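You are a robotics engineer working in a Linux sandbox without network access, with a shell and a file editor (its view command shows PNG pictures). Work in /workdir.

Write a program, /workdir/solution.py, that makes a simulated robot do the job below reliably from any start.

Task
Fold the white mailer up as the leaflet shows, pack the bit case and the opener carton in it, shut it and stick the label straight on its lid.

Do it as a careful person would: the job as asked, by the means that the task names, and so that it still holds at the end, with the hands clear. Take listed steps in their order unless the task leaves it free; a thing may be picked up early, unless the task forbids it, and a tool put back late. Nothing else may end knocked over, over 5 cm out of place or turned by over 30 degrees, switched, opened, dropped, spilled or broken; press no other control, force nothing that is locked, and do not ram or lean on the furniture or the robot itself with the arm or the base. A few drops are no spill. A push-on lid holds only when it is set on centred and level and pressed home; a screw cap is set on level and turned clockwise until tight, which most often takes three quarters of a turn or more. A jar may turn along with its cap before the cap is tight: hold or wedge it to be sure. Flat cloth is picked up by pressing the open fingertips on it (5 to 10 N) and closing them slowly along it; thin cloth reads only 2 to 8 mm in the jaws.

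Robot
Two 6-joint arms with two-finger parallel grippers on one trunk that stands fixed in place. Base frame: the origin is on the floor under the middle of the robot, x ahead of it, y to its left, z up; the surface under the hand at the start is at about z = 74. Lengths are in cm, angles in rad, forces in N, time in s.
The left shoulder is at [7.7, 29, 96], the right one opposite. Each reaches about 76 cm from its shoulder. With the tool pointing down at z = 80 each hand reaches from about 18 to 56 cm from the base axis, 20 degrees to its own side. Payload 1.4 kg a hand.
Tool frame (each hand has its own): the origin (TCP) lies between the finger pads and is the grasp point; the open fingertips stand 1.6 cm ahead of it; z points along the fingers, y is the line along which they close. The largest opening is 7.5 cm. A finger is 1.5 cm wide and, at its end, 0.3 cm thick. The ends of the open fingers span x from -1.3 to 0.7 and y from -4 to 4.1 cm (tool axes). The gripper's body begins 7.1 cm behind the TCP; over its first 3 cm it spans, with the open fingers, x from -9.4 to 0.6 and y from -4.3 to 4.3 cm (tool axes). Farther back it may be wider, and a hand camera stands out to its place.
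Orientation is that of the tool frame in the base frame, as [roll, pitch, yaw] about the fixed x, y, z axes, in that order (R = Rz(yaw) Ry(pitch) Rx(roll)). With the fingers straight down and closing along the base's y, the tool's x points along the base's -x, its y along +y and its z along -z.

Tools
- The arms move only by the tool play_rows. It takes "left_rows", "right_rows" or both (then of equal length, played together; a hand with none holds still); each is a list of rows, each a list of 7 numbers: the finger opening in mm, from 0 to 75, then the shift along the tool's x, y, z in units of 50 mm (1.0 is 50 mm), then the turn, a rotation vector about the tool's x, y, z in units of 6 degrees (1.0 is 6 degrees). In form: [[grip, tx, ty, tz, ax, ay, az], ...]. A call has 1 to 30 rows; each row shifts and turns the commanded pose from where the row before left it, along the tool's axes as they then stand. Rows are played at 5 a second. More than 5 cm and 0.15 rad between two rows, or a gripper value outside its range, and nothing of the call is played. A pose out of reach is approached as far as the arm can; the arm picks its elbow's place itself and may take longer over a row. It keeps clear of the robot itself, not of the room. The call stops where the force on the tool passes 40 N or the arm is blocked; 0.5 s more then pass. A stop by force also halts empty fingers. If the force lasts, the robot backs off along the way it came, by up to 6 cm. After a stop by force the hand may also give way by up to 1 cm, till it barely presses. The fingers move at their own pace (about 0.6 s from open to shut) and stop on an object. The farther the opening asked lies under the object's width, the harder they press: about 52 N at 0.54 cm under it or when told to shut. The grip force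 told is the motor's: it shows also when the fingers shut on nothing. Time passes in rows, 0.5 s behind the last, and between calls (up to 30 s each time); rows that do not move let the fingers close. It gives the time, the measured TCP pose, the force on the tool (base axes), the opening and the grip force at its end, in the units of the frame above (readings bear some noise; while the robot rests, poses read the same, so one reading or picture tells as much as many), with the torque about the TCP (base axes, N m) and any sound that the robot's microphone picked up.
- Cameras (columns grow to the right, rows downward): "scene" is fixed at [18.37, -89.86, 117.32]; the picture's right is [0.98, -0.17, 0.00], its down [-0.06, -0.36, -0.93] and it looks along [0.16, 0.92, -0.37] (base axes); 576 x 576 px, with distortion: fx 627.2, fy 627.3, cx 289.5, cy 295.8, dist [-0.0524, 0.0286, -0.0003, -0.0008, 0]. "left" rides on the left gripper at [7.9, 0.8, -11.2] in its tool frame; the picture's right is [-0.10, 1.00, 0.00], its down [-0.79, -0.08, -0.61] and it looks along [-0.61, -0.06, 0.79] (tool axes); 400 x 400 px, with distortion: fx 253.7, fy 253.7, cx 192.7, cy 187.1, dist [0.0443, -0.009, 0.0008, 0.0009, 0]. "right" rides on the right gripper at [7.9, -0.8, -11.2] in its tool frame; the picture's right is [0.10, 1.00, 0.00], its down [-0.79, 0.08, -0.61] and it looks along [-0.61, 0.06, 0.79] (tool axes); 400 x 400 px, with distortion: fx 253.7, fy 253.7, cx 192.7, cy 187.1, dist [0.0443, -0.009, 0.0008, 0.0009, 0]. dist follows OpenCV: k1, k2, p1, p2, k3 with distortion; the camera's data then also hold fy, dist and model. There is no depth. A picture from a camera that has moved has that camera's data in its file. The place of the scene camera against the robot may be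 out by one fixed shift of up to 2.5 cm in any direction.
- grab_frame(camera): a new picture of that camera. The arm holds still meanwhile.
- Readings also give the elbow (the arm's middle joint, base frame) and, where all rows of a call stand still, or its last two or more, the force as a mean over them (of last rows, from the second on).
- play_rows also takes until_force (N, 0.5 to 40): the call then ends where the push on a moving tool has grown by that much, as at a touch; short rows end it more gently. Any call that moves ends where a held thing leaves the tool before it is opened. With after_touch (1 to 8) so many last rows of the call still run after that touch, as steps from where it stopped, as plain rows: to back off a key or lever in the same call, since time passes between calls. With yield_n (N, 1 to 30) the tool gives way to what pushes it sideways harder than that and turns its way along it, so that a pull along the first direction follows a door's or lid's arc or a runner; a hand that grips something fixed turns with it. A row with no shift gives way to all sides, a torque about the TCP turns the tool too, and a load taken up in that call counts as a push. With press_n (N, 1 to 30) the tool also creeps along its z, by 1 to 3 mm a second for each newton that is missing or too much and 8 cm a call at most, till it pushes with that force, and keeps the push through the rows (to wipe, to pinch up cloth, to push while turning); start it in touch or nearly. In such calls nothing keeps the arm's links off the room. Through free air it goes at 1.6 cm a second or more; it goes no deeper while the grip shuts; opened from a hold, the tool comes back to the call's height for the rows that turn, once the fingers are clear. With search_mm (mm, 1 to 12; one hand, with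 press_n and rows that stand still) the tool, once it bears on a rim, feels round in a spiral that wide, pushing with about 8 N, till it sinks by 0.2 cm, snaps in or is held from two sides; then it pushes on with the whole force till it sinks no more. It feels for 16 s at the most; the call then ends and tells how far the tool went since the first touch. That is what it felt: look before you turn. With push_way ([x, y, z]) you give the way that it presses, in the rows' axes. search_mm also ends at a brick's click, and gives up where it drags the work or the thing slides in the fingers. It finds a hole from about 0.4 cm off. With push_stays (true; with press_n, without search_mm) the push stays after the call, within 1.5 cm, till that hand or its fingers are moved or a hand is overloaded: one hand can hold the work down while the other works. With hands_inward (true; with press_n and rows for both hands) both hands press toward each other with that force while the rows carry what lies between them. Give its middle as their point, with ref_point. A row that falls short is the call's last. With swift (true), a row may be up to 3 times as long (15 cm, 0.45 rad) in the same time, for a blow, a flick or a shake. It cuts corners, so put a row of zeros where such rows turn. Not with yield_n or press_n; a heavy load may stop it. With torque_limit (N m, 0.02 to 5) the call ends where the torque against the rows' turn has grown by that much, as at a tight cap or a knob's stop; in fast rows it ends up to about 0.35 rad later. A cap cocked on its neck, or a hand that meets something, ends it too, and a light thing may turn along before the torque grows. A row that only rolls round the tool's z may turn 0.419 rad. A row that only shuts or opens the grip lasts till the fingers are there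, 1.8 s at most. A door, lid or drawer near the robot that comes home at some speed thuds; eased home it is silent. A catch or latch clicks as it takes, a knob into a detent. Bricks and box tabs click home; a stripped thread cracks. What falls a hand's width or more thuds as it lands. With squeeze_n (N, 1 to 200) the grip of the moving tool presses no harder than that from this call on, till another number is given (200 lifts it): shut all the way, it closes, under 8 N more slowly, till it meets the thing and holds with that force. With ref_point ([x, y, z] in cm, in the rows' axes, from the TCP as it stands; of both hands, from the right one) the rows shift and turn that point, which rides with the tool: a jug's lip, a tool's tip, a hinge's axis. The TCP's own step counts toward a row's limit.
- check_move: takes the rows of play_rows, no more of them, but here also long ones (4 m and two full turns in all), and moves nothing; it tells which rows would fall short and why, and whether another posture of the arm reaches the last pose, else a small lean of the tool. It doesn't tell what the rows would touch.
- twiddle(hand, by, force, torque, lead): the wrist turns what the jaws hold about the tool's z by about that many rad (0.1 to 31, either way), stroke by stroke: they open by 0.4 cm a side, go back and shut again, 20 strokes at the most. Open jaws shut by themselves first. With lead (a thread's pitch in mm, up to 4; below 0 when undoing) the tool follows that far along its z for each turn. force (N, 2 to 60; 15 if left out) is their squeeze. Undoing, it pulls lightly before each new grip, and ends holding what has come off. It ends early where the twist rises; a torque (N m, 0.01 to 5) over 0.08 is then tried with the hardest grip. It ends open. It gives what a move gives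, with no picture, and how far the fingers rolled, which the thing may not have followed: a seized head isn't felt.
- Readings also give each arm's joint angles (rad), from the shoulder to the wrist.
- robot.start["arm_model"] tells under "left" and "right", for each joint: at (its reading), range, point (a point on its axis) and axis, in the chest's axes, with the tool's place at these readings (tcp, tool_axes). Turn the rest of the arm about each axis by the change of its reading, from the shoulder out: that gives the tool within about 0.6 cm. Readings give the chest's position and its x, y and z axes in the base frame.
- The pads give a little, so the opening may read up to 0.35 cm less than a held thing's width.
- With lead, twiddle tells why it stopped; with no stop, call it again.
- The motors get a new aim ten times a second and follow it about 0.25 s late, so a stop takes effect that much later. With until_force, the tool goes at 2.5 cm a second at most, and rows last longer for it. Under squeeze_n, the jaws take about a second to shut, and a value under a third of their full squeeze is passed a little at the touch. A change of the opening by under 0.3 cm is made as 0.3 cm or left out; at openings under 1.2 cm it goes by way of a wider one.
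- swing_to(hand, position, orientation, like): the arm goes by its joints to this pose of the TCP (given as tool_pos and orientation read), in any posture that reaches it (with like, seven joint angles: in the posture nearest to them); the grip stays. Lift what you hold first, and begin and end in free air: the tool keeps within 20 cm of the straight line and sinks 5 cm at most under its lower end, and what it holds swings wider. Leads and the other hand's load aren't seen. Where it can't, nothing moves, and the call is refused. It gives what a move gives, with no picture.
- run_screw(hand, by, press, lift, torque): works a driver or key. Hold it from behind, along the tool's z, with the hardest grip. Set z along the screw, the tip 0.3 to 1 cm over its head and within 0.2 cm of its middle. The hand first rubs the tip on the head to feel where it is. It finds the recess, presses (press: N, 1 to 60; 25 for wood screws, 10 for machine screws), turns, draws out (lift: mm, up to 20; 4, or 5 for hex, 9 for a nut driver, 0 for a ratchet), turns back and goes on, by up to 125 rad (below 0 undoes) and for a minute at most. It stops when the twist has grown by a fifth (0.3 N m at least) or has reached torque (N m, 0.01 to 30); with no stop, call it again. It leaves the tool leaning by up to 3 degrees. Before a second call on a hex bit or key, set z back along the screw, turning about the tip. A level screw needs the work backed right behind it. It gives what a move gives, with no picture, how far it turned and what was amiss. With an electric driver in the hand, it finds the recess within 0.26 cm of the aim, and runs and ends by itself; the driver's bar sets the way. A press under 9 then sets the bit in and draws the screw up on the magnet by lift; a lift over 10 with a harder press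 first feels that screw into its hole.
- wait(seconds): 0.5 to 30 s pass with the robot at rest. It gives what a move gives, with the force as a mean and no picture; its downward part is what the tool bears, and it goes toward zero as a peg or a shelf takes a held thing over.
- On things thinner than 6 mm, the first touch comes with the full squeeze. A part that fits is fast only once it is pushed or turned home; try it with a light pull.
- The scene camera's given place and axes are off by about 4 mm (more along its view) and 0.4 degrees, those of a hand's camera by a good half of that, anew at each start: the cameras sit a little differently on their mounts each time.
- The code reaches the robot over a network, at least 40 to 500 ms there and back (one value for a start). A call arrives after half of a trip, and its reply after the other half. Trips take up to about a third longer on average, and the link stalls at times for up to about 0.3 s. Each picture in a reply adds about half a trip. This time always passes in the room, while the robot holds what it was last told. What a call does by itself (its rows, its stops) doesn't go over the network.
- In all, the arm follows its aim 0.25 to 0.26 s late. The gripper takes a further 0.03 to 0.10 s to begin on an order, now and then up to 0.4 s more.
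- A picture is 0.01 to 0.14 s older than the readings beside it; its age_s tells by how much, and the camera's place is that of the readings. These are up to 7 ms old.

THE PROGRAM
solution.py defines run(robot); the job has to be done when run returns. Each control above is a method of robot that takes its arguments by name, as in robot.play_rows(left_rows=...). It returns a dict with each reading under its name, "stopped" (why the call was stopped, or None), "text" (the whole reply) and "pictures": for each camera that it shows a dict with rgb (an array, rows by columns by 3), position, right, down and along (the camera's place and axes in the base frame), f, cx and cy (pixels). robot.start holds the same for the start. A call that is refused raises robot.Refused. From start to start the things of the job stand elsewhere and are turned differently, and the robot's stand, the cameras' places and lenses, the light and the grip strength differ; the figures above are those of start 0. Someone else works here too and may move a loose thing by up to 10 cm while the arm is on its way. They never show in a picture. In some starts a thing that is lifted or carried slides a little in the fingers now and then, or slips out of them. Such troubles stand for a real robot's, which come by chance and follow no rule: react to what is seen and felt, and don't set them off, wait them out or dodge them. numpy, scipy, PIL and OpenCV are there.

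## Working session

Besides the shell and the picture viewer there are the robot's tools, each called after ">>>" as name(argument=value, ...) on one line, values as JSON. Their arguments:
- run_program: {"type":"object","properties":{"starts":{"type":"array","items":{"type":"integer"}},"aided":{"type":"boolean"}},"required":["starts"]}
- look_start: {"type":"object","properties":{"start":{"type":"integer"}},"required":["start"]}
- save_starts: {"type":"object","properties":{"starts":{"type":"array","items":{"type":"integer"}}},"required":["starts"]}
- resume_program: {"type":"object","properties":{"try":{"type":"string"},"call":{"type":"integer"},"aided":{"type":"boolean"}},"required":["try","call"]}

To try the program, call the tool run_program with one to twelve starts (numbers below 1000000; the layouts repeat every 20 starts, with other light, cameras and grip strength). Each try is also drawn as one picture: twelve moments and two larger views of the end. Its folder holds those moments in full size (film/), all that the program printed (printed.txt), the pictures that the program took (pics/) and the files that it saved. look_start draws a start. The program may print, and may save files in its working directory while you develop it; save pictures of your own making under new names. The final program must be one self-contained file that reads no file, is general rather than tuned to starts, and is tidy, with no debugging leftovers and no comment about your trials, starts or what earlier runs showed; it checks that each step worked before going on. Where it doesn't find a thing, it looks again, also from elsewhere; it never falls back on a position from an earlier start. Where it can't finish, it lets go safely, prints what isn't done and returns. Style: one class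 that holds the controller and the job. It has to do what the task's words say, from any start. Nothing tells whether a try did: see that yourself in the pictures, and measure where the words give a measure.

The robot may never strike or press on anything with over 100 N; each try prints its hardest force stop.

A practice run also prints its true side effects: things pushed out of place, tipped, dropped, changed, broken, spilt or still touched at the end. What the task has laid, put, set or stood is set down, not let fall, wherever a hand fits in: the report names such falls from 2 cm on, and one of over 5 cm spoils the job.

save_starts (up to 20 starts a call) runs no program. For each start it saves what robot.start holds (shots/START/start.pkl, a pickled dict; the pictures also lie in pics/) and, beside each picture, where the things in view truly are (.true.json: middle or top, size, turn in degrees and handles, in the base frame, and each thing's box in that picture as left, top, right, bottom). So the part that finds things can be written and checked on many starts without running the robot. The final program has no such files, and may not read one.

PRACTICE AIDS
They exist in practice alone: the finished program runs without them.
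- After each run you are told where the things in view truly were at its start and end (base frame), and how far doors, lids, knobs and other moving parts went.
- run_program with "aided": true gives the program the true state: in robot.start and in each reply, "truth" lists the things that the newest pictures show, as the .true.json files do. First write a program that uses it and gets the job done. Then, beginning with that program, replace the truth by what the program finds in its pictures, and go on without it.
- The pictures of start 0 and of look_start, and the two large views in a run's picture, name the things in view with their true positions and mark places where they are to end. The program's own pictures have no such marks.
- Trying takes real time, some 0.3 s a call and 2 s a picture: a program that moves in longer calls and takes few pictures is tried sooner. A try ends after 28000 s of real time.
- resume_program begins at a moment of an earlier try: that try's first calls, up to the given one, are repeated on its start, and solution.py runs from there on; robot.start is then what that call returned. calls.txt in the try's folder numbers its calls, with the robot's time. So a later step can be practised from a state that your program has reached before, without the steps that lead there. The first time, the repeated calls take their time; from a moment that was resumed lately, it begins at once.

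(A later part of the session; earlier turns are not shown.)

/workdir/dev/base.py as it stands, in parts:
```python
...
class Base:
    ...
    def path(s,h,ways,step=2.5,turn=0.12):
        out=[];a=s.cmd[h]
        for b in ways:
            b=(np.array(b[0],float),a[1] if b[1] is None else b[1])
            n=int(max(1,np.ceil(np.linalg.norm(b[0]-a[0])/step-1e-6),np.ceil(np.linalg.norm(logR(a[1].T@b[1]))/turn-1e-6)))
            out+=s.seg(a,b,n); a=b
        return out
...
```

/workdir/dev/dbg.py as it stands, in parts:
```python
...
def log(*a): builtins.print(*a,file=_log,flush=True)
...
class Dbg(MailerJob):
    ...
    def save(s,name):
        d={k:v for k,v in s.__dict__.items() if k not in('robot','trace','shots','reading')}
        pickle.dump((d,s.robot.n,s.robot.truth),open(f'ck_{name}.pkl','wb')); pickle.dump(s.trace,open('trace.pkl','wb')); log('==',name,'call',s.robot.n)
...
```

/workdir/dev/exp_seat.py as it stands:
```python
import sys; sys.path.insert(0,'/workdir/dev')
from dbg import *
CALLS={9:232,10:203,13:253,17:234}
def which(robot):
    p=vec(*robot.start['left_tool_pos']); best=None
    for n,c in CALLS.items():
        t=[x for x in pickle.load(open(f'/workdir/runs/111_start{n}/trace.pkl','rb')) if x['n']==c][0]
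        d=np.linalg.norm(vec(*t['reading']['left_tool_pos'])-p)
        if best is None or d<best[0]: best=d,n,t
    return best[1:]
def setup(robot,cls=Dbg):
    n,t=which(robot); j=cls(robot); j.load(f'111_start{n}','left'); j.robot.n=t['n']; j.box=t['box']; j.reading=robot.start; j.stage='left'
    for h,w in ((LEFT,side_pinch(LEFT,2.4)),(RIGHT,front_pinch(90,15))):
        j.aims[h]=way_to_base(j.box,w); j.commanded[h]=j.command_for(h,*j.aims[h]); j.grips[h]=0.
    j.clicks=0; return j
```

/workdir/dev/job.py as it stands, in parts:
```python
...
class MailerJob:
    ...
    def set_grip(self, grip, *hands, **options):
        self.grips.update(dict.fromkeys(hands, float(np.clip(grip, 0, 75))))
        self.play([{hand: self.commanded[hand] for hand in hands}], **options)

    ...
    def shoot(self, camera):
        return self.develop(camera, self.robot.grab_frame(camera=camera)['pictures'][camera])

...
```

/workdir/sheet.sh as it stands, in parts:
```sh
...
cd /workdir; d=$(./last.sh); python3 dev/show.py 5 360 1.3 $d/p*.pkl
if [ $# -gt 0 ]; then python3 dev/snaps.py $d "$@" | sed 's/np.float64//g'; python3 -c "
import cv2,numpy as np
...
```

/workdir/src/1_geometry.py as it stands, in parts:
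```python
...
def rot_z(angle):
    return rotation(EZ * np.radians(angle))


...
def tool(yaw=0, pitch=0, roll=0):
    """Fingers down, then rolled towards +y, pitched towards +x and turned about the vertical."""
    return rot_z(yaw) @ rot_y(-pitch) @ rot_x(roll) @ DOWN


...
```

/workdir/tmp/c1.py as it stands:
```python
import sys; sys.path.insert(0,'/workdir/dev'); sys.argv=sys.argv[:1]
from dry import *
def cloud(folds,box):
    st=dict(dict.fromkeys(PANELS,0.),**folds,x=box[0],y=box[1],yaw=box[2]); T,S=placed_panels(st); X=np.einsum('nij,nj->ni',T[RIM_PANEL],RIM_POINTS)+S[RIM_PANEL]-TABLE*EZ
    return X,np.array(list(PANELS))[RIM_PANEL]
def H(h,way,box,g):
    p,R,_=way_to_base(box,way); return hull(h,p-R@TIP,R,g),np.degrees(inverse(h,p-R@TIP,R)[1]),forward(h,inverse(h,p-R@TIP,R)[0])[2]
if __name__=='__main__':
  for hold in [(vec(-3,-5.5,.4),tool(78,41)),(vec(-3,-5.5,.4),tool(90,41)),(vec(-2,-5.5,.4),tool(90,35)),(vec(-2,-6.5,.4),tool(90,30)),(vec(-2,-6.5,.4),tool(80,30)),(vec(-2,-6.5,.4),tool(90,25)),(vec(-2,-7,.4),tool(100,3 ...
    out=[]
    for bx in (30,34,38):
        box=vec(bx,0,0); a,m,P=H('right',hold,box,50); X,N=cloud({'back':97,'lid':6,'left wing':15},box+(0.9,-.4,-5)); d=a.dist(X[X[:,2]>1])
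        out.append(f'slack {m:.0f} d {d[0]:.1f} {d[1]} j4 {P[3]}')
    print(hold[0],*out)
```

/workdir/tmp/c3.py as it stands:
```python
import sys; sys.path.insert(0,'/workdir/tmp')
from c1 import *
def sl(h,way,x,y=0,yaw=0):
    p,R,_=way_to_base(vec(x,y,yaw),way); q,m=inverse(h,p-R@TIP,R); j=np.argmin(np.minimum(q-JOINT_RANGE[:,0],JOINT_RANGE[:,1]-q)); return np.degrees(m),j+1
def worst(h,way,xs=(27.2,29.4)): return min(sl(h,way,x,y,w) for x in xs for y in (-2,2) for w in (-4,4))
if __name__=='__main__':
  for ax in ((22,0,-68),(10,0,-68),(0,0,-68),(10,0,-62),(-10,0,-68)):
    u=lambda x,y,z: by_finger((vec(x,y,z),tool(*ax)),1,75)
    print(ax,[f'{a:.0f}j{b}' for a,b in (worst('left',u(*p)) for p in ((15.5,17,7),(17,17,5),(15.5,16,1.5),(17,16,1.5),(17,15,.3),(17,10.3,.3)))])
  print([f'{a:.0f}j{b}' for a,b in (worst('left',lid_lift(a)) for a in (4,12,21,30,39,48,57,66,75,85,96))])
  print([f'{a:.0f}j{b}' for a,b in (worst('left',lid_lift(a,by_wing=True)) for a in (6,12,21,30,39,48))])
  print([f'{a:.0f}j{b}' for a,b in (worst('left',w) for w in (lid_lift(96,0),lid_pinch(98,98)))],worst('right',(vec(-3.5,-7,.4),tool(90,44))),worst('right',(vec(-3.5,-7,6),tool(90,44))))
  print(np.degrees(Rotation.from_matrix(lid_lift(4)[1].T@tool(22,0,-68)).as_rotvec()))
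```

```bash
cd /workdir; for r in $(ls -d runs/11[23]_*); do echo $r; sed 's/\. / /g; s/\.\]/]/g; s/-0 /0 /g; s/-0\]/0]/g' $r/log.txt | cut -c1-170; done
```

```text
runs/112_start9
TRY 19 0 22
233 [344] run:7 L[-0.8 8.8 2.7] e[0.2 -0.2 0.3] F[2 -3 0] o0.85 | front 90 back 82 Lfe 90 Lbe 90 Louter 90 Ltop 60 Linner 119 Rfe -28 box[0   0.2  0.1]
234 [346] run:10 L[-1 8.9 2.2] e[0 -0.1 -0.2] F[-3 2 24] o0.87 
235 [347] run:11 L[-1 9 1.8] e[0 0 -0.1] F[-3 2 25] o0.9 | Ltop 62 Linner 117
236 [349] run:12 L[-0.9 9 1.3] e[0.1 0 -0.1] F[-3 0 22] o0.87 
237 [351] run:14 L[-0.6 8.8 1.5] e[0.4 -0.2 0.2] F[3 -2 0] o0.87 | Ltop 64 Linner 116
238 [352] run:16 L[-0.8 8.7 1.5] e[0.2 -0.3 0.2] F[0 0 2] o1.2 | Ltop 61
239 [353] run:17 L[-0.9 8.7 2.7] e[0.1 -0.3 0.1] F[1 0 -3] o1.2 
TRY 23 0 27
240 [354] run:7 L[-0.9 8.8 2.7] e[0.1 -0.2 0.1] F[2 -3 1] o0.85 | Linner 119
241 [356] run:10 L[-1.4 9.2 1.9] e[-0.4 0.2 -0.5] F[-3 2 26] o0.85 
242 [357] run:11 L[-1.5 9.3 1.6] e[-0.5 0.3 -0.3] F[-7 3 37] o0.85 
243 [359] run:12 L[-0.7 9 1.9] e[0 0 0] F[-5 3 17] o0.85 | Ltop 64 Linner 116 !! stopped in row 4 (left hand): the force on the tool passed its limit at 40 N (the reading
stop a move was stopped (stopped in row 4 (left hand): the force on the tool passed its limit at 40 N (the readings are from after the stop); the commanded pose is now th
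244 [359] run:14 L[-0.7 8.9 1.9] e[0.3 -0.1 0 ] F[-4 2 8] o0.85 
245 [361] run:16 L[-1.1 8.9 1.6] e[-0.1 -0.1 -0.3] F[-1 0 3] o1.15 | Ltop 62
246 [362] run:17 L[-1.5 9.1 1.8] e[-0.5 0.1 -0.8] F[0 -1 -3] o1.15 | box[-0.1  0.5  0.1]
TRY 16 8 20
247 [363] run:7 L[-1.6 9.1 1.9] e[-0.6 0.1 -0.7] F[-1 2 0] o0.9 
248 [364] run:10 L[-2 9.8 1.2] e[-1 0.8 -1.2] F[-2 -4 20] o0.9 
249 [366] run:11 L[-2 9.9 0.8] e[-1 0.9 -1.1] F[-3 -4 24] o0.9 
250 [367] run:12 L[-1.9 10 0.4] e[-0.9 1 -1 ] F[-4 -3 29] o0.92 | Ltop 64
251 [369] run:14 L[-1.4 9.2 1.1] e[0 0 0] F[-6 4 18] o0.9  !! stopped in row 5 (left hand): the force on the tool passed its limit at 42 N (the readings are from after th
runs/113_start13
TRY 19 0 22
254 [359] run:7 L[-0.7 8.9 2.7] e[0.3 -0.1 0.3] F[-1 1 1] o0.87 | back 82 Lfe 90 Lbe 90 Louter 90 Ltop 62 Linner 118 Rfe -31 box[ 0.1  0  -0.5]
255 [360] run:10 L[-1 9.1 2.4] e[0 0.1 0 ] F[-4 2 23] o0.87 | Ltop 65 Linner 115
256 [362] run:11 L[-1 9.2 1.9] e[0 0.2 0 ] F[-5 2 28] o0.9 | Ltop 72 Linner 108
257 [363] run:12 L[-0.9 9.3 1.5] e[0.1 0.3 0.1] F[-5 2 29] o0.93 | Ltop 74 Linner 106
258 [365] run:14 L[-0.5 9 2 ] e[0.5 0 0.6] F[-1 -1 7] o0.9 
259 [366] run:16 L[-0.7 8.9 1.8] e[0.3 -0.1 0.4] F[0 -1 2] o1.19 
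260 [367] run:17 L[-0.9 9 2.7] e[0.1 0 0.1] F[1 -1 -4] o1.19 | Ltop 72
TRY 23 0 27
261 [368] run:7 L[-0.9 8.9 2.7] e[0.1 -0.1 0.1] F[0 -1 -1] o0.87 | Linner 108
262 [370] run:10 L[-1.4 9.3 2 ] e[-0.4 0.3 -0.4] F[-2 1 25] o0.87 
263 [371] run:11 L[-1.5 9.5 1.6] e[-0.5 0.5 -0.3] F[-8 2 36] o0.9 | Ltop 79 Linner 101
264 [372] run:12 L[-0.7 9.1 2.2] e[0 0 0] F[-6 3 19] o0.9  !! stopped in row 4 (left hand): the force on the tool passed its limit at 40 N (the readings are from after th
stop a move was stopped (stopped in row 4 (left hand): the force on the tool passed its limit at 40 N (the readings are from after the stop); the commanded pose is now th
265 [373] run:14 L[-0.7 9 2.2] e[0.3 0 0 ] F[-6 1 13] o0.9 
```

```bash
cd /workdir; sed -n '/^class Hand/,/def dist/p' dev/plan.py | head -50; grep -n "def \|^[A-Z_]* *=" dev/plan.py | head -30; ls runs/112_start9/film runs/113_start13/film; tail -3 runs/113_start13/log.txt | cut -c1-400
```

```text
class Hand:
    def __init__(s,h,tip,o,g,box):
        Q=Rz(box[2]); s.c=np.array([box[0],box[1],74.]); s.Q=Q; R=Q@o; p=s.c+Q@np.array(tip,float)-R@[0,0,1.6]
        s.q,s.m=aik(h,p,R); s.E,s.S=local(h,g); s.F=[(Q.T@a,Q.T@(b-s.c)) for a,b in fr(h,s.q,p,R)]
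        s.P=[a@s.F[k][0].T+s.F[k][1] for a,k in zip(s.S,KK)]
    def dist(s,X,skip=()):
5:def surf(a,d=1.2):
12:def eqs(a): return np.unique(ConvexHull(a).equations.round(4),axis=0)
14:def local(h,g):
18:KK=[0]*10+[1,1,1,2]
19:def fr(h,q,p,R):
24:    def __init__(s,h,tip,o,g,box):
28:    def dist(s,X,skip=()):
31:    def world(s,feeder=None):
37:def cloud(A,skip=()):
39:BOXES=[(35,-9,0),(35,4,0)]
40:def rate(h,cases,o,g=0,boxes=BOXES,feeder=None,cap=9):
58:CL={}
59:def search(h,cases,Y=range(-150,151,30),P=range(-30,46,15),Rr=range(-60,61,15),n=6,**kw):
65:def draw(items,f='/workdir/tmp/a.png',box=(35,-3,0)):
runs/112_start9/film:
00_0s.png
01_21s.png
02_44s.png
03_63s.png
04_89s.png
05_106s.png
06_140s.png
07_170s.png
08_215s.png
09_255s.png
10_319s.png
11_369s.png

runs/113_start13/film:
00_0s.png
01_21s.png
02_47s.png
03_66s.png
04_90s.png
05_111s.png
06_149s.png
07_176s.png
08_218s.png
09_258s.png
10_325s.png
11_373s.png
264 [372] run:12 L[-0.7 9.1 2.2] e[0. 0. 0.] F[-6 3 19] o0.9  !! stopped in row 4 (left hand): the force on the tool passed its limit at 40 N (the readings are from after the stop); the commanded pose is now the measured one heard: click, click stopped in row 4 (left hand): the force on the tool passed its limit at 40 N (the readings are from after the stop); the commanded
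stop a move was stopped (stopped in row 4 (left hand): the force on the tool passed its limit at 40 N (the readings are from after the stop); the commanded pose is now the measured one)
265 [373] run:14 L[-0.7 9. 2.2] e[0.3 0. 0. ] F[-6 1 13] o0.9 
```

View /workdir/runs/113_start13/film.png

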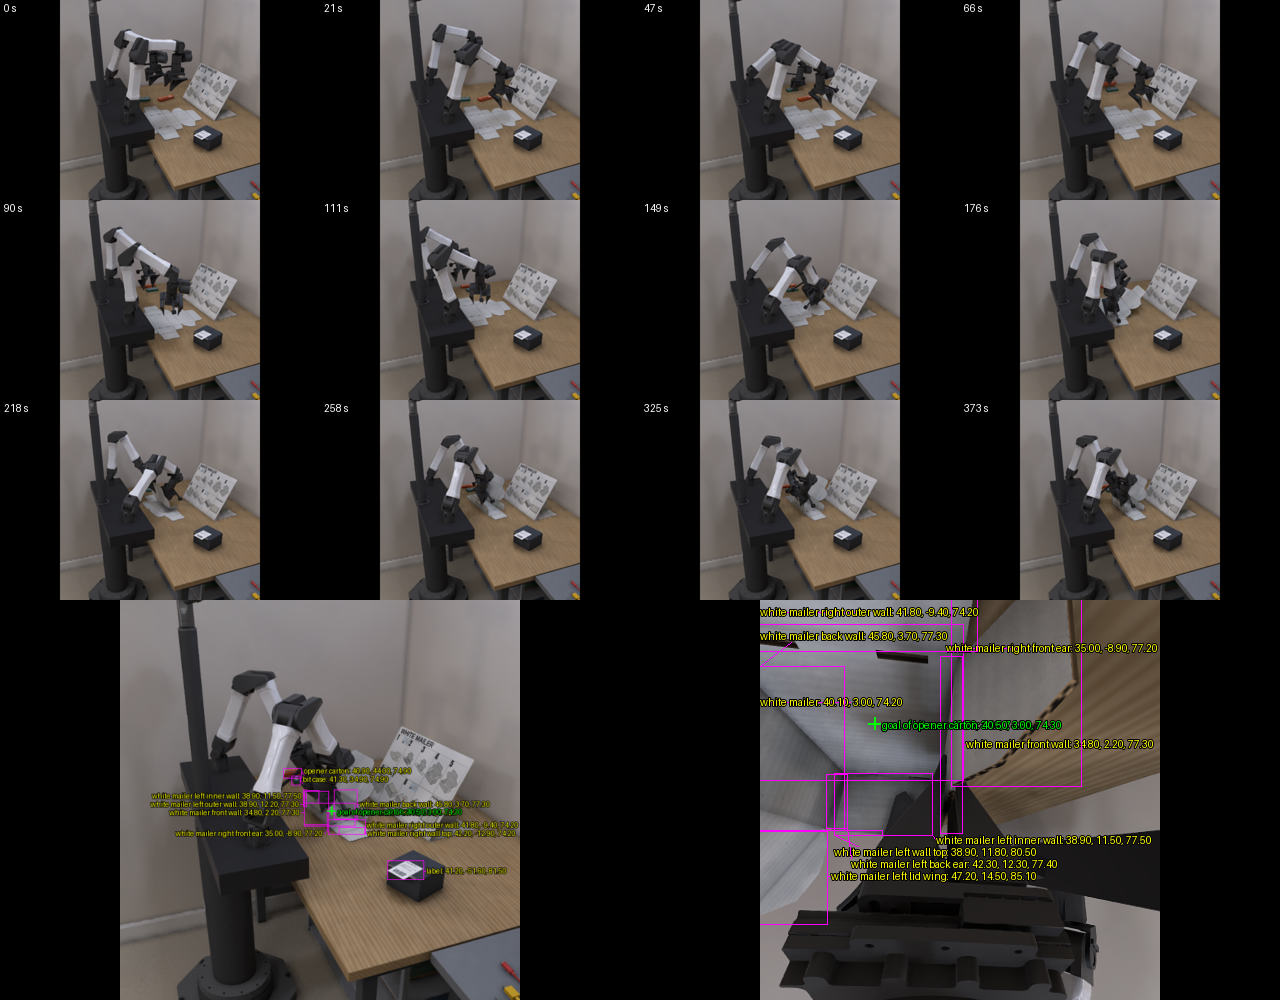

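```bash
cd /workdir && sed -n 1,22p dev/plan.py | cut -c1-260; grep -n "def parts" -A32 dev/*.py | cut -c1-240 | head -60
```

```text
from bm import *
from base import ori
import itertools,functools
np.set_printoptions(suppress=True,precision=1,linewidth=200)
def surf(a,d=1.2):
    Hh=ConvexHull(a); out=[]
    for t in Hh.simplices:
        A,B,C=a[t]; n=int(max(np.linalg.norm(B-A),np.linalg.norm(C-A),np.linalg.norm(C-B))/d)+1
        out+=[A+(B-A)*i/n+(C-A)*j/n for i in range(n+1) for j in range(n+1-i)]
    out=np.array(out); _,k=np.unique(np.round(out/d*1.3),axis=0,return_index=True)
    return np.vstack([a,out[k]])
def eqs(a): return np.unique(ConvexHull(a).equations.round(4),axis=0)
@functools.lru_cache(None)
def local(h,g):
    R=DOWN; p=np.array([30,20.*SG[h],85]); P=hand(h,p,R,g/10); q=aik(h,p,R)[0]; Fr=fr(h,q,p,R)
    L=[(a-Fr[k][1])@Fr[k][0] for a,k in zip(P,KK)]
    return [eqs(a) for a in L],[surf(a) for a in L]
KK=[0]*10+[1,1,1,2]
def fr(h,q,p,R):
    _,_,P,A=afk(h,q,True); s=SG[h]
    d=P[3]-P[2]; d/=np.linalg.norm(d)
    return [(R,p),(np.c_[A[4]*s,A[3],np.cross(A[4]*s,A[3])],P[4]),(np.c_[d,A[3],np.cross(d,A[3])],P[2])]
dev/ex2.py:25:    def parts(s,h,tip=None):
dev/ex2.py-26-        p,R=(tip or s.where(h))[:2]; R=Rz(s.a)@R; p=s.c+Rz(s.a)@p-R@[0,0,1.6]
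dev/ex2.py-27-        return [(a-s.c)@Rz(s.a) for a in hand(h,p,R,s.r[h+'_opening'])]
dev/ex2.py-28-    def snap(s,tag):
dev/ex2.py-29-        s.angles(tag); s.shots.append((tag,s.ang(),{h:s.parts(h) for h in H})); pickle.dump(s.shots,open('snaps.pkl','wb'))
dev/ex2.py-30-    def two(s,W,G={},step=2.5,**kw):
dev/ex2.py-31-        ok=s.play({h:s.mk(h,w,step) for h,w in W.items()},G,quiet=True,**kw)
dev/ex2.py-32-        for h in W:
dev/ex2.py-33-            if not ok: s.tip[h]=s.where(h)
dev/ex2.py-34-            p,R=s.where(h); log(f"[{s.r['clock']:.1f}]",h,'tip',p,'err',p-s.tip[h][0],'F',Rz(-s.a)@s.r[h+'_contact_force'],s.r[h+'_opening'])
dev/ex2.py-35-    def low(s,o,g=0): return abs(o[2,0])*0.6+abs(o[2,1])*(0.3+g/20)
dev/ex2.py-36-    def hold(s,h,x,y,o,d=1.0,g=0,via=()):
dev/ex2.py-37-        s.mv(h,*via,([x,y,2.0],o),g=g,free=True)
dev/ex2.py-38-        s.mv(h,[x,y,0.26+s.low(o,g)-d],step=0.6)
dev/ex2.py-39-    def press(s,h,x,y,o,N=25,via=()):
dev/ex2.py-40-        s.mv(h,*via,([x,y,2.0],o),g=0,free=True); p=[x,y,0.1+s.low(o,0)]
dev/ex2.py-41-        s.mv(h,(p,o),(p,o,[0,0,-N]),step=0.7)
dev/ex2.py-42-    def lift(s,h,edge,u,o,L_,pre,top,g=60):
dev/ex2.py-43-        edge=np.array([*edge,0.]);u=np.array([*u,0.]); side=np.sign(o[:,1]@u)
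dev/ex2.py-44-        F=lambda p: s.fin(p,o,side,g)-o@[0.6*np.sign(-o[2,0])*min(1,abs(o[2,0])*10),0,0]
dev/ex2.py-45-        s.mv(h,(F(edge+0.6*u+[0,0,4]),o),(F(edge+0.6*u+[0,0,1.2]),o),g=g,free=True)
dev/ex2.py-46-        z0=F(edge)[2]
dev/ex2.py-47-        s.mv(h,F(edge+0.6*u+[0,0,-0.7]),step=0.5)
dev/ex2.py-48-        z=s.where(h)[0][2]-z0+0.12; log('z',round(z,2))
dev/ex2.py-49-        s.mv(h,(F(edge+0.6*u+[0,0,z]),None),(F(edge-pre*u+[0,0,z]),None),step=0.5); s.snap('pushed')
dev/ex2.py-50-        W=[(F(edge-L_*u+(L_-pre)*(u*np.cos(a))+EZ*np.sin(a)*(L_-pre*0.2)+[0,0,z]),None) for a in np.radians([1.5,3,4.5,6,8,*np.linspace(8,top,7)[1:]])]
dev/ex2.py-51-        s.mv(h,*W,step=1.2); s.snap('lifted')
dev/ex2.py-52-        s.d(h,(pre+2.5)*u+[0,0,1.5]); s.angles('released')
dev/ex2.py-53-    def ear(s,h,n,o,top=105,r=3.3,rho=3.4,via=()):
dev/ex2.py-54-        sg=SG[h]; A=s.ang(); k=-1 if 'fear' in n else 1
dev/ex2.py-55-        P=lambda e,rho=rho:pt({**A,n:e},n,[k*(5.4+r),sg*(9+rho),-0.55])
dev/ex2.py-56-        s.mv(h,*via,(P(-20)+[0,sg*4,6],o),(P(-20),o),g=0,free=True)
dev/ex2.py-57-        s.mv(h,*[(P(e),o) for e in np.linspace(-10,top,8)],step=1.5); s.snap(n)
```

```bash
cd /workdir && grep -n "^def hand" -A22 dev/bm.py | cut -c1-260; python3 -c "
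from PIL import Image
ims=[Image.open('runs/113_start13/film/00_0s.png'),Image.open('start0/pics/000_scene.png')]
print([i.size for i in ims])
b=ims[1].convert('RGB'); b.resize((1152,1152),Image.LANCZOS).save('tmp/a.png')"; ls shots/*/pics | head; grep -h '"position"' -A4 shots/*/pics/*scene.json | tr -d ' \n' | cut -c1-900
```

```text
[(640, 400), (576, 576)]
shots/0/pics:
000_left.json
000_left.png
000_left.true.json
000_right.json
000_right.png
000_right.true.json
000_scene.json
000_scene.png
000_scene.true.json
{"position":[18.37,-89.86,117.32],"right":[0.985,-0.1725,0.0],"down":[-0.0635,-0.3627,-0.9297],"along":[0.1603,0.9158,-0.3683],"f":627.2,"cx":289.5,"cy":295.8,"fy":627.3,"dist":[-0.0524,0.0286,-0.0003,-0.0008,0],"model":"radial","age_s":0.113}--{"position":[9.56,-84.16,117.88],"right":[0.9567,-0.2911,0.0],"down":[-0.1058,-0.3478,-0.9316],"along":[0.2712,0.8912,-0.3636],"f":527.3,"cx":289.5,"cy":295.8,"fy":527.4,"dist":[-0.0524,0.0286,-0.0003,-0.0008,0],"model":"radial","age_s":0.107}--{"position":[17.66,-15.3,180.48],"right":[0.5075,-0.8617,0.0],"down":[-0.8487,-0.4998,-0.1729],"along":[0.1489,0.0877,-0.9849],"f":484.9,"cx":289.5,"cy":295.8,"fy":485.0,"dist":[-0.0524,0.0286,-0.0003,-0.0008,0],"model":"radial","age_s":0.1}--{"position":[-27.55,-148.36,132.38],"right":[0.9052,-0.425,0.0],"down":[-0.1038,-0.2212,-0.9697],"along":[0.4121,0.8778,-0.2444],"f":736.3,"cx":289.5,"cy":295.8,"fy":7
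```

View /workdir/tmp/a.png

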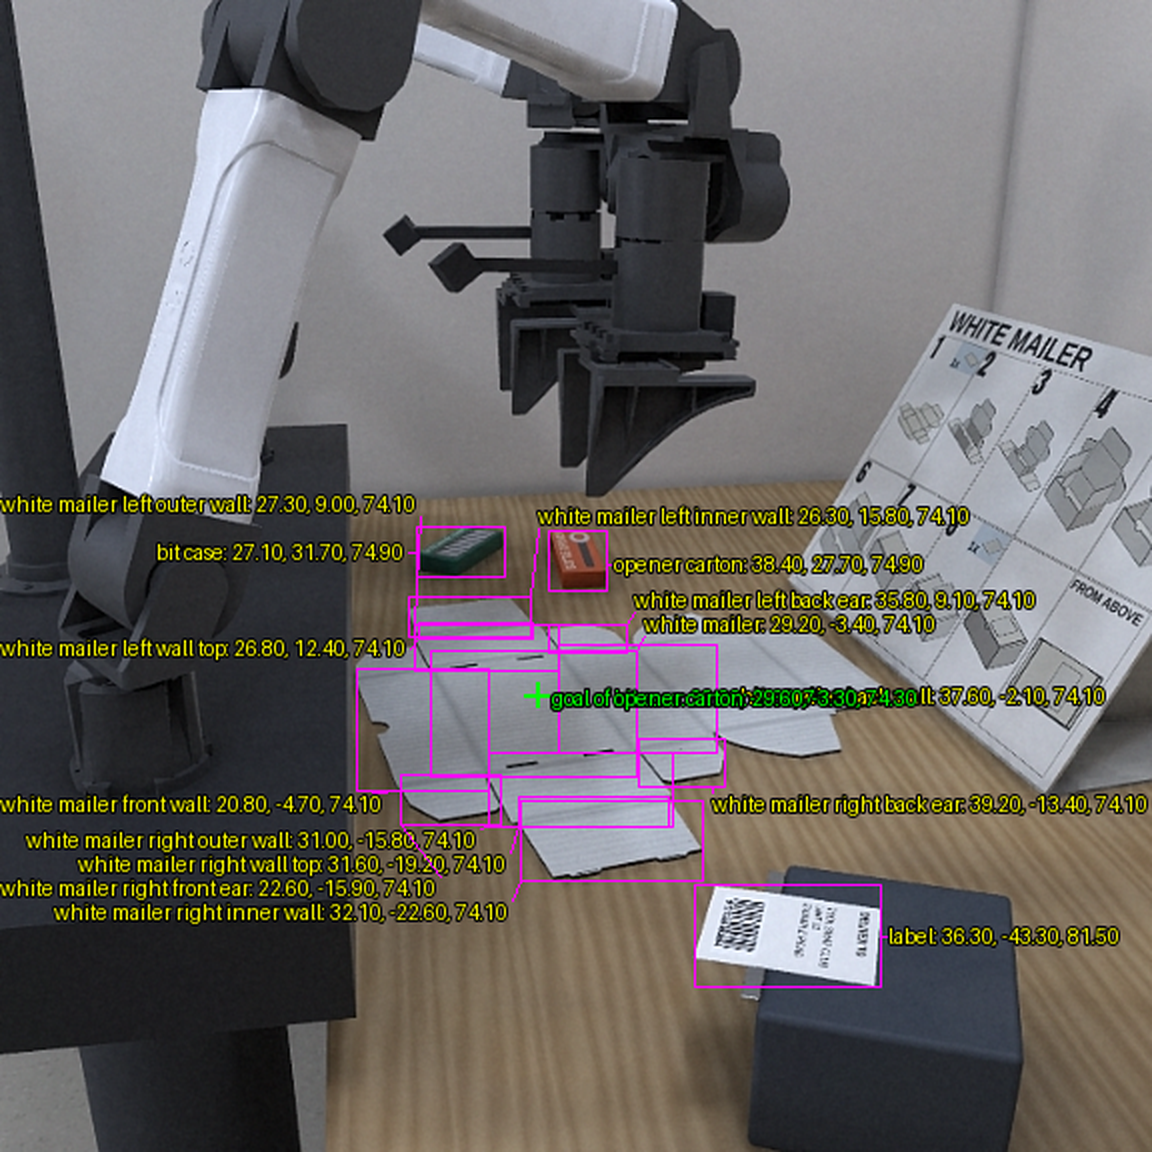

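```bash
cd /workdir/tmp && cat > s1.py <<'E'
import sys; sys.path.insert(0,'/workdir/tmp')
from c3 import *
for h,box in ((LEFT,(40,3,8)),(RIGHT,(38,16.5,0))):
    for p in (33,45,50,55,60):
        print(h,p,[sl(h,(vec(3.3,9*SIDE[h],z),tool(0,p)),box[0]+dx,box[1],box[2]) for z in (1,) for dx in (-1.5,0,1.5)])
E
python3 s1.py | sed 's/np.float64//g; s/np.int64//g' | cut -c1-200; cd .. ; cat > solution.py <<'E'
import sys; sys.path.insert(0,'/workdir/dev')
from exp_seat import *
def run(robot):
    j=setup(robot); h=LEFT
    def w(z,x=3.3,p=50): return vec(x,9,z),tool(0,p)
    j.set_grip(12,h,squeeze_n=200)
    j.go(h,w(3.2,1,42),w(3),step=0.7)
    j.set_grip(0,h,squeeze_n=5)
    for z in np.arange(2.4,-1.5,-0.3):
        j.go(h,w(z),step=0.15)
        if j.clicks>=2 or j.reading['left_contact_force'][2]>33: break
    j.shoot('scene')
    j.go(h,w(2.5),step=0.3)
E
```

```text
left 33 [((48.95549867660402), (3)), ((52.205059268907185), (3)), ((55.589212403471876), (3))]
left 45 [((39.179179933958196), (3)), ((42.051085226604336), (3)), ((45.05432632249384), (3))]
left 50 [((35.743999792139896), (3)), ((38.4823255429425), (3)), ((41.354625791398554), (3))]
left 55 [((32.7632266675079), (3)), ((35.38223382933616), (3)), ((38.138667138230964), (3))]
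left 60 [((30.319699100515123), (3)), ((32.83478343373013), (3)), ((35.49000592811624), (3))]
right 33 [((56.65503241692104), (5)), ((53.45722723293569), (5)), ((49.97359921129003), (4))]
right 45 [((51.47676659200419), (5)), ((52.24681496666825), (5)), ((53.01175817424787), (5))]
right 50 [((47.05357716819989), (5)), ((47.933525677949646), (5)), ((48.80872882748321), (5))]
right 55 [((42.66008706349914), (5)), ((43.658338945518885), (5)), ((44.65182506571851), (5))]
right 60 [((38.348930377019364), (5)), ((39.47578163800397), (5)), ((40.5968961808666), (5))]
```

>>> resume_program(try="111_start9", call=232, aided=true)

```text
start 9: the program crashed; ended at 358 s after 12 calls; force stops 1, the hardest at 45 N; side effects: swap box front is still touched; swap box left side is still touched; swap box left inner is still touched; swap box left roll is still touched; picture: runs/114_start9/film.png
truly, at the start (base frame, cm): white mailer middle [33.1, -10.9, 74.1], turned -72.0 degrees; bit case middle [36.1, 20.3, 74.9], turned 162.0 degrees; white mailer inside top [33.5, -10.7, 74.3], turned -72.0 degrees; opener carton middle [46.6, 31.9, 74.9], turned 83.0 degrees; label middle [41.4, -47.6, 81.5], turned -55.0 degrees; white mailer left inner wall middle [27.1, 7.6, 74.1], turned to 0.0 degrees (shut 90.0, open 0.0); white mailer left wall top middle [28.1, 4.3, 74.1], turned to 0.0 degrees (shut 90.0, open 0.0); white mailer left outer wall middle [29.2, 1.0, 74.1], turned to -0.0 degrees (shut 90.0, open 0.0); white mailer right outer wall middle [37.1, -22.7, 74.1], turned to -0.0 degrees (shut 90.0, open 0.0); white mailer right back ear middle [44.7, -19.0, 74.1], turned to 0.0 degrees (shut 90.0, open 0.0); white mailer right wall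 top middle [38.2, -26.0, 74.1], turned to 0.0 degrees (shut 90.0, open 0.0); white mailer left front ear middle [21.6, -2.7, 74.1], turned to -0.0 degrees (shut 90.0, open 0.0); white mailer back wall middle [41.3, -8.2, 74.1], turned to -0.0 degrees (shut 90.0, open 0.0); white mailer right front ear middle [28.7, -24.3, 74.1], turned to -0.0 degrees (shut 90.0, open 0.0); white mailer front wall middle [25.1, -13.5, 74.1], turned to 0.0 degrees (shut 90.0, open 0.0); white mailer left back ear middle [37.6, 2.6, 74.1], turned to 0.0 degrees (shut 90.0, open 0.0)
truly, at the end (base frame, cm): white mailer middle [41.7, 2.5, 74.2], turned -84.0 degrees; bit case middle [34.4, 34.8, 74.9], turned 180.0 degrees; white mailer inside top [42.1, 2.5, 74.3], turned -84.0 degrees; opener carton middle [40.2, 43.9, 74.9], turned 0.0 degrees; label middle [41.4, -47.6, 81.5], turned -55.0 degrees; white mailer left inner wall middle [40.8, 11.1, 77.7], turned to 117.3 degrees (shut 90.0, open 0.0); white mailer left outer wall middle [40.7, 11.7, 77.3], turned to 90.3 degrees (shut 90.0, open 0.0); white mailer left back ear middle [44.2, 11.8, 77.5], turned to 89.9 degrees (shut 90.0, open 0.0); white mailer left wall top middle [40.7, 11.4, 80.6], turned to 62.4 degrees (shut 90.0, open 0.0); white mailer left front ear middle [37.7, 11.1, 77.2], turned to 89.9 degrees (shut 90.0, open 0.0); white mailer front wall middle [36.3, 1.9, 77.3], turned to 89.0 degrees (shut 90.0, open 0.0); white mailer right front ear middle [36.3, -9.3, 77.1], turned to -28.3 degrees (shut 90.0, open 0.0); white mailer back wall middle [47.5, 3.1, 77.3], turned to 82.0 degrees (shut 90.0, open 0.0); white mailer left lid wing middle [49.2, 13.8, 85.1], turned to 11.5 degrees (shut 90.0, open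 0.0); white mailer right outer wall middle [43.0, -10.0, 74.2], turned to 0.4 degrees (shut 90.0, open 0.0); white mailer right wall top middle [43.4, -13.4, 74.2], turned to 0.2 degrees (shut 90.0, open 0.0)
truly, parts that move: white mailer left inner wall turns from 90 (shut) to 0 (open) degrees: 0 at the start, 0 to 119.3 on the way, 117.3 at the end; white mailer left wall top turns from 90 (shut) to 0 (open) degrees: 0 at the start, 0 to 62.4 on the way, 62.4 at the end; white mailer left outer wall turns from 90 (shut) to 0 (open) degrees: -0 at the start, -0 to 90.4 on the way, 90.3 at the end; white mailer right outer wall turns from 90 (shut) to 0 (open) degrees: -0 at the start, -0 to 0.4 on the way, 0.4 at the end; white mailer right back ear turns from 90 (shut) to 0 (open) degrees: 0 at the start, 0 to 0 on the way, 0 at the end; white mailer right wall top turns from 90 (shut) to 0 (open) degrees: 0 at the start, 0 to 0.2 on the way, 0.2 at the end; white mailer left front ear turns from 90 (shut) to 0 (open) degrees: -0 at the start, -0 to 89.9 on the way, 89.9 at the end; white mailer back wall turns from 90 (shut) to 0 (open) degrees: -0 at the start, -0 to 82 on the way, 82 at the end
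Traceback (most recent call last):
  File "solution.py", line 10, in run
    j.go(h,w(z),step=0.15)
    ~~~~^^^^^^^^^^^^^^^^^^
  File "/workdir/dev/job.py", line 934, in go
    self.move({hand: ways}, **options)
    ~~~~~~~~~^^^^^^^^^^^^^^^^^^^^^^^^^
  File "/workdir/dev/job.py", line 927, in move
    self.expect(not stop, f'a move was stopped ({stop})')
    ~~~~~~~~~~~^^^^^^^^^^^^^^^^^^^^^^^^^^^^^^^^^^^^^^^^^^
  File "/workdir/dev/job.py", line 822, in expect
    raise RuntimeError(complaint)
RuntimeError: a move was stopped (stopped in row 2 (left hand): the force on the tool passed its limit at 45 N (the readings are from after the stop); the commanded pose is now the measured one)
```

```bash
cd /workdir && cat > last.sh <<'E'
#!/bin/bash
for r in $(ls -d /workdir/runs/* | tail -${1:-1}); do echo $r; sed 's/\. / /g; s/\.\]/]/g; s/-0 /0 /g; s/-0\]/0]/g; s/(the readings are from after the stop); the commanded pose is now the measured one//g' $r/log.txt | cut -c1-${W:-170}; done
E
chmod +x last.sh; ./last.sh
```

```text
/workdir/runs/114_start9
233 [344] run:6 L[-0.8 8.7 2.7] e[0.2 -0.3 0.3] F[3 -2 -1] o0.97 | front 90 back 82 Lfe 90 Lbe 90 Louter 90 Ltop 62 Linner 117 Rfe -28 box[0   0.2  0.1]
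234 [347] run:7 L[3.1 8.7 3 ] e[-0.2 -0.3 0 ] F[-3 2 3] o1.24 | Ltop 60 Linner 115 box[ 0.2  0  -1 ]
235 [348] run:8 L[3.1 8.8 2.9] e[-0.2 -0.2 -0.1] F[-1 0 3] o0.85 | Linner 118
236 [350] run:10 L[3.3 8.9 2.8] e[0 -0.1 0.4] F[-8 4 12] o0.85 
237 [351] run:10 L[3.4 8.8 2.8] e[0.1 -0.2 0.7] F[-12 3 18] o0.85 
238 [352] run:10 L[3.6 8.8 2.7] e[0.3 -0.2 0.9] F[-14 4 20] o0.85 | box[ 0.5 0  -2.2]
239 [353] run:10 L[3.8 8.7 2.7] e[0.5 -0.3 1.2] F[-14 5 23] o0.85 
240 [354] run:10 L[4 8.7 2.6] e[0.7 -0.3 1.4] F[-15 6 24] o0.85 | box[ 0.7 0  -2.6]
241 [355] run:10 L[4.2 8.6 2.5] e[0.9 -0.4 1.6] F[-16 5 26] o0.87 
242 [356] run:10 L[4.3 8.7 2.3] e[1 -0.3 1.7] F[-17 6 30] o0.87 | Ltop 62 box[ 0.9 -0.1 -2.8]
243 [357] run:10 L[4.2 8.7 2.1] e[0.9 -0.3 1.8] F[-16 8 32] o0.87 
244 [358] run:10 L[4.4 8.6 2.7] e[0 0 0] F[-7 5 18] o0.87  !! stopped in row 2 (left hand): the force on the tool passed its limit at 45 N  stopped in row 2 (left hand): 
```

```bash
cd /workdir && sed -i 's/^    j.shoot(.scene.)/    pass/' solution.py; cat > solution.py <<'E'
import sys; sys.path.insert(0,'/workdir/dev')
from exp_seat import *
def run(robot):
    j=setup(robot); h=LEFT
    def w(z,x=3.3,p=50): return vec(x,9,z),tool(0,p)
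    def wrench():
        Q=rot_z(-j.box[2]); return Q@j.reading['left_contact_force'],Q@j.reading['left_torque']*100
    j.set_grip(12,h,squeeze_n=200)
    for x,p,z0 in ((3.3,44,2.2),(3.8,40,1.8)):
        j.go(h,w(3.2,1,42),w(z0+1,x,p),step=0.7)
        for z in np.arange(z0+0.4,-1.5,-0.4):
            j.go(h,w(z,x,p),step=0.2); log('   wrench',*wrench())
            if j.clicks>=2 or j.reading['left_contact_force'][2]>24: break
        j.shoot('scene'); j.shoot('right'); j.shoot('left')
        j.go(h,w(3,x,p),step=0.3)
E
```

```text
(no output)
```

>>> resume_program(try="111_start9", call=232, aided=true)

```text
start 9: the program ran to its end; ended at 371 s after 25 calls; force stops 0; side effects: swap box front is still touched; swap box left side is still touched; swap box left inner is still touched; picture: runs/115_start9/film.png
truly, at the start (base frame, cm): white mailer middle [33.1, -10.9, 74.1], turned -72.0 degrees; bit case middle [36.1, 20.3, 74.9], turned 162.0 degrees; white mailer inside top [33.5, -10.7, 74.3], turned -72.0 degrees; opener carton middle [46.6, 31.9, 74.9], turned 83.0 degrees; label middle [41.4, -47.6, 81.5], turned -55.0 degrees; white mailer left inner wall middle [27.1, 7.6, 74.1], turned to 0.0 degrees (shut 90.0, open 0.0); white mailer left wall top middle [28.1, 4.3, 74.1], turned to 0.0 degrees (shut 90.0, open 0.0); white mailer left outer wall middle [29.2, 1.0, 74.1], turned to -0.0 degrees (shut 90.0, open 0.0); white mailer right outer wall middle [37.1, -22.7, 74.1], turned to -0.0 degrees (shut 90.0, open 0.0); white mailer right back ear middle [44.7, -19.0, 74.1], turned to 0.0 degrees (shut 90.0, open 0.0); white mailer right wall top middle [38.2, -26.0, 74.1], turned to 0.0 degrees (shut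 90.0, open 0.0); white mailer left front ear middle [21.6, -2.7, 74.1], turned to -0.0 degrees (shut 90.0, open 0.0); white mailer back wall middle [41.3, -8.2, 74.1], turned to -0.0 degrees (shut 90.0, open 0.0); white mailer right front ear middle [28.7, -24.3, 74.1], turned to -0.0 degrees (shut 90.0, open 0.0); white mailer front wall middle [25.1, -13.5, 74.1], turned to 0.0 degrees (shut 90.0, open 0.0); white mailer left back ear middle [37.6, 2.6, 74.1], turned to 0.0 degrees (shut 90.0, open 0.0)
truly, at the end (base frame, cm): white mailer middle [40.8, 2.6, 74.3], turned -81.0 degrees; bit case middle [34.4, 34.8, 74.9], turned 180.0 degrees; white mailer inside top [41.2, 2.7, 74.5], turned -81.0 degrees; opener carton middle [40.2, 43.9, 74.9], turned 0.0 degrees; label middle [41.4, -47.6, 81.5], turned -55.0 degrees; white mailer left back ear middle [42.8, 12.0, 77.7], turned to 89.5 degrees (shut 90.0, open 0.0); white mailer left inner wall middle [39.5, 11.0, 77.8], turned to 112.4 degrees (shut 90.0, open 0.0); white mailer left outer wall middle [39.4, 11.8, 77.5], turned to 89.9 degrees (shut 90.0, open 0.0); white mailer left wall top middle [39.3, 11.5, 80.8], turned to 63.7 degrees (shut 90.0, open 0.0); white mailer front wall middle [35.5, 1.8, 77.3], turned to 91.3 degrees (shut 90.0, open 0.0); white mailer left front ear middle [36.5, 11.1, 77.2], turned to 89.5 degrees (shut 90.0, open 0.0); white mailer right front ear middle [36.0, -9.3, 77.2], turned to -28.3 degrees (shut 90.0, open 0.0); white mailer back wall middle [46.5, 3.5, 77.6], turned to 82.1 degrees (shut 90.0, open 0.0); white mailer left lid wing middle [47.6, 14.2, 85.5], turned to 11.5 degrees (shut 90.0, open 0.0); white mailer right outer wall middle [42.7, -9.8, 74.3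], turned to 0.4 degrees (shut 90.0, open 0.0); white mailer right wall top middle [43.2, -13.2, 74.3], turned to 0.2 degrees (shut 90.0, open 0.0)
truly, parts that move: white mailer left inner wall turns from 90 (shut) to 0 (open) degrees: 0 at the start, 0 to 119.3 on the way, 112.4 at the end; white mailer left wall top turns from 90 (shut) to 0 (open) degrees: 0 at the start, 0 to 70.3 on the way, 63.7 at the end; white mailer left outer wall turns from 90 (shut) to 0 (open) degrees: -0 at the start, -0 to 90.4 on the way, 89.9 at the end; white mailer right outer wall turns from 90 (shut) to 0 (open) degrees: -0 at the start, -0 to 0.4 on the way, 0.4 at the end; white mailer right back ear turns from 90 (shut) to 0 (open) degrees: 0 at the start, 0 to 0 on the way, 0 at the end; white mailer right wall top turns from 90 (shut) to 0 (open) degrees: 0 at the start, 0 to 0.2 on the way, 0.2 at the end; white mailer left front ear turns from 90 (shut) to 0 (open) degrees: -0 at the start, -0 to 90 on the way, 89.5 at the end; white mailer back wall turns from 90 (shut) to 0 (open) degrees: -0 at the start, -0 to 82.1 on the way, 82.1 at the end
```

```bash
cd /workdir && ./last.sh; cd $(ls -d runs/* | tail -1)/pics; ls *.png; python3 -c "
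from PIL import Image; import glob
fs=sorted(glob.glob('*.png'))[-6:]
W=Image.new('RGB',(1800,1200))
for i,f in enumerate(fs): W.paste(Image.open(f).resize((600,600)),(600*(i%3),600*(i//3)))
W.save('/workdir/tmp/a.png')"
```

```text
/workdir/runs/115_start9
233 [344] run:8 L[-0.8 8.7 2.7] e[0.2 -0.3 0.3] F[3 -2 -1] o0.97 | front 90 back 82 Lfe 90 Lbe 90 Louter 90 Ltop 62 Linner 117 Rfe -28 box[0   0.2  0.1]
234 [347] run:10 L[3 8.7 3.1] e[-0.3 -0.3 -0.1] F[-2 2 2] o1.22 | Ltop 59
235 [348] run:12 L[3.2 8.7 2.7] e[-0.1 -0.3 0.1] F[-1 -1 3] o1.22 
   wrench [-0.9 -0.8  3.4] [ 2.6  9.7 -2 ]
236 [349] run:12 L[3.3 8.7 2.5] e[0 -0.3 0.3] F[-1 0 3] o1.22 | box[ 0.2  0  -0.6]
   wrench [-0.7 -0.1  3.1] [-2.3 10.5 -1 ]
237 [350] run:12 L[3.4 8.7 2.1] e[0.1 -0.3 0.3] F[-1 0 2] o1.2 
   wrench [-0.7 -0.5  1.8] [4.3 1.3 1 ]
238 [351] run:12 L[3.5 8.7 1.7] e[0.2 -0.3 0.3] F[-1 0 3] o1.2 
   wrench [-0.7 -0.1  2.6] [-1   0.2  1 ]
239 [352] run:12 L[3.5 8.7 1.5] e[0.2 -0.3 0.5] F[-6 5 13] o1.22 | Ltop 70 Linner 108
   wrench [-5.9  4.6 13.2] [-15.3  49.1  -7 ]
240 [354] run:12 L[3.5 8.8 1.4] e[0.2 -0.2 0.8] F[-10 5 24] o1.22 
   wrench [-10.1   5.2  23.5] [-10.6  90.9  -6 ]
241 [355] run:12 L[3.5 8.8 1.2] e[0.2 -0.2 1 ] F[-13 5 31] o1.24 
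   wrench [-12.9   5.3  31.4] [-26.3 112.7 -22 ]
245 [358] run:15 L[3.3 8.7 3 ] e[0 -0.3 0 ] F[0 -1 -3] o1.22 | Ltop 64 Linner 112 box[ 0.2  0.1 -0.6]t1
246 [360] run:10 L[3.5 8.8 2.8] e[-0.3 -0.2 0 ] F[-4 2 1] o1.22 | Ltop 61 Linner 115
247 [361] run:12 L[3.7 8.8 2.4] e[-0.1 -0.2 0.2] F[-2 2 2] o1.2 
   wrench [-2   1.9  1.8] [ 2  -0.3  3 ]
248 [362] run:12 L[3.8 8.8 2.1] e[0 -0.2 0.3] F[-2 3 2] o1.2 
   wrench [-2.2  2.9  2.3] [ 2.8  4.6 -5 ]
249 [363] run:12 L[3.8 8.8 1.8] e[0 -0.2 0.4] F[-1 -1 3] o1.2 
   wrench [-1.2 -1.1  3.1] [7.2 6.9 2 ]
250 [365] run:12 L[3.9 8.8 1.4] e[0.1 -0.2 0.4] F[-1 -1 2] o1.2 
   wrench [-0.8 -1.1  2.3] [ 7   5.9 -1 ]
251 [366] run:12 L[3.9 8.8 1.1] e[0.1 -0.2 0.5] F[-3 1 9] o1.22 | Ltop 68 Linner 109
   wrench [-3   0.8  9.4] [ 4.2 25.7  4 ]
252 [367] run:12 L[3.9 8.8 1 ] e[0.1 -0.2 0.8] F[-9 5 21] o1.22 | Ltop 70 Linner 107
   wrench [-8.9  4.9 20.7] [-11.1  81.8  -6 ]
253 [368] run:12 L[3.9 8.9 0.8] e[0.1 -0.1 1 ] F[-12 6 30] o1.22 
   wrench [-12.4   5.9  29.7] [-14.1 112.7  -3 ]
257 [371] run:15 L[3.7 8.8 2.9] e[-0.1 -0.2 -0.1] F[1 -1 -4] o1.2 | Ltop 64 Linner 112 box[ 0.1  0.1 -0.4]t2
280_scene.png
281_right.png
282_left.png
292_scene.png
293_right.png
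294_left.png
```

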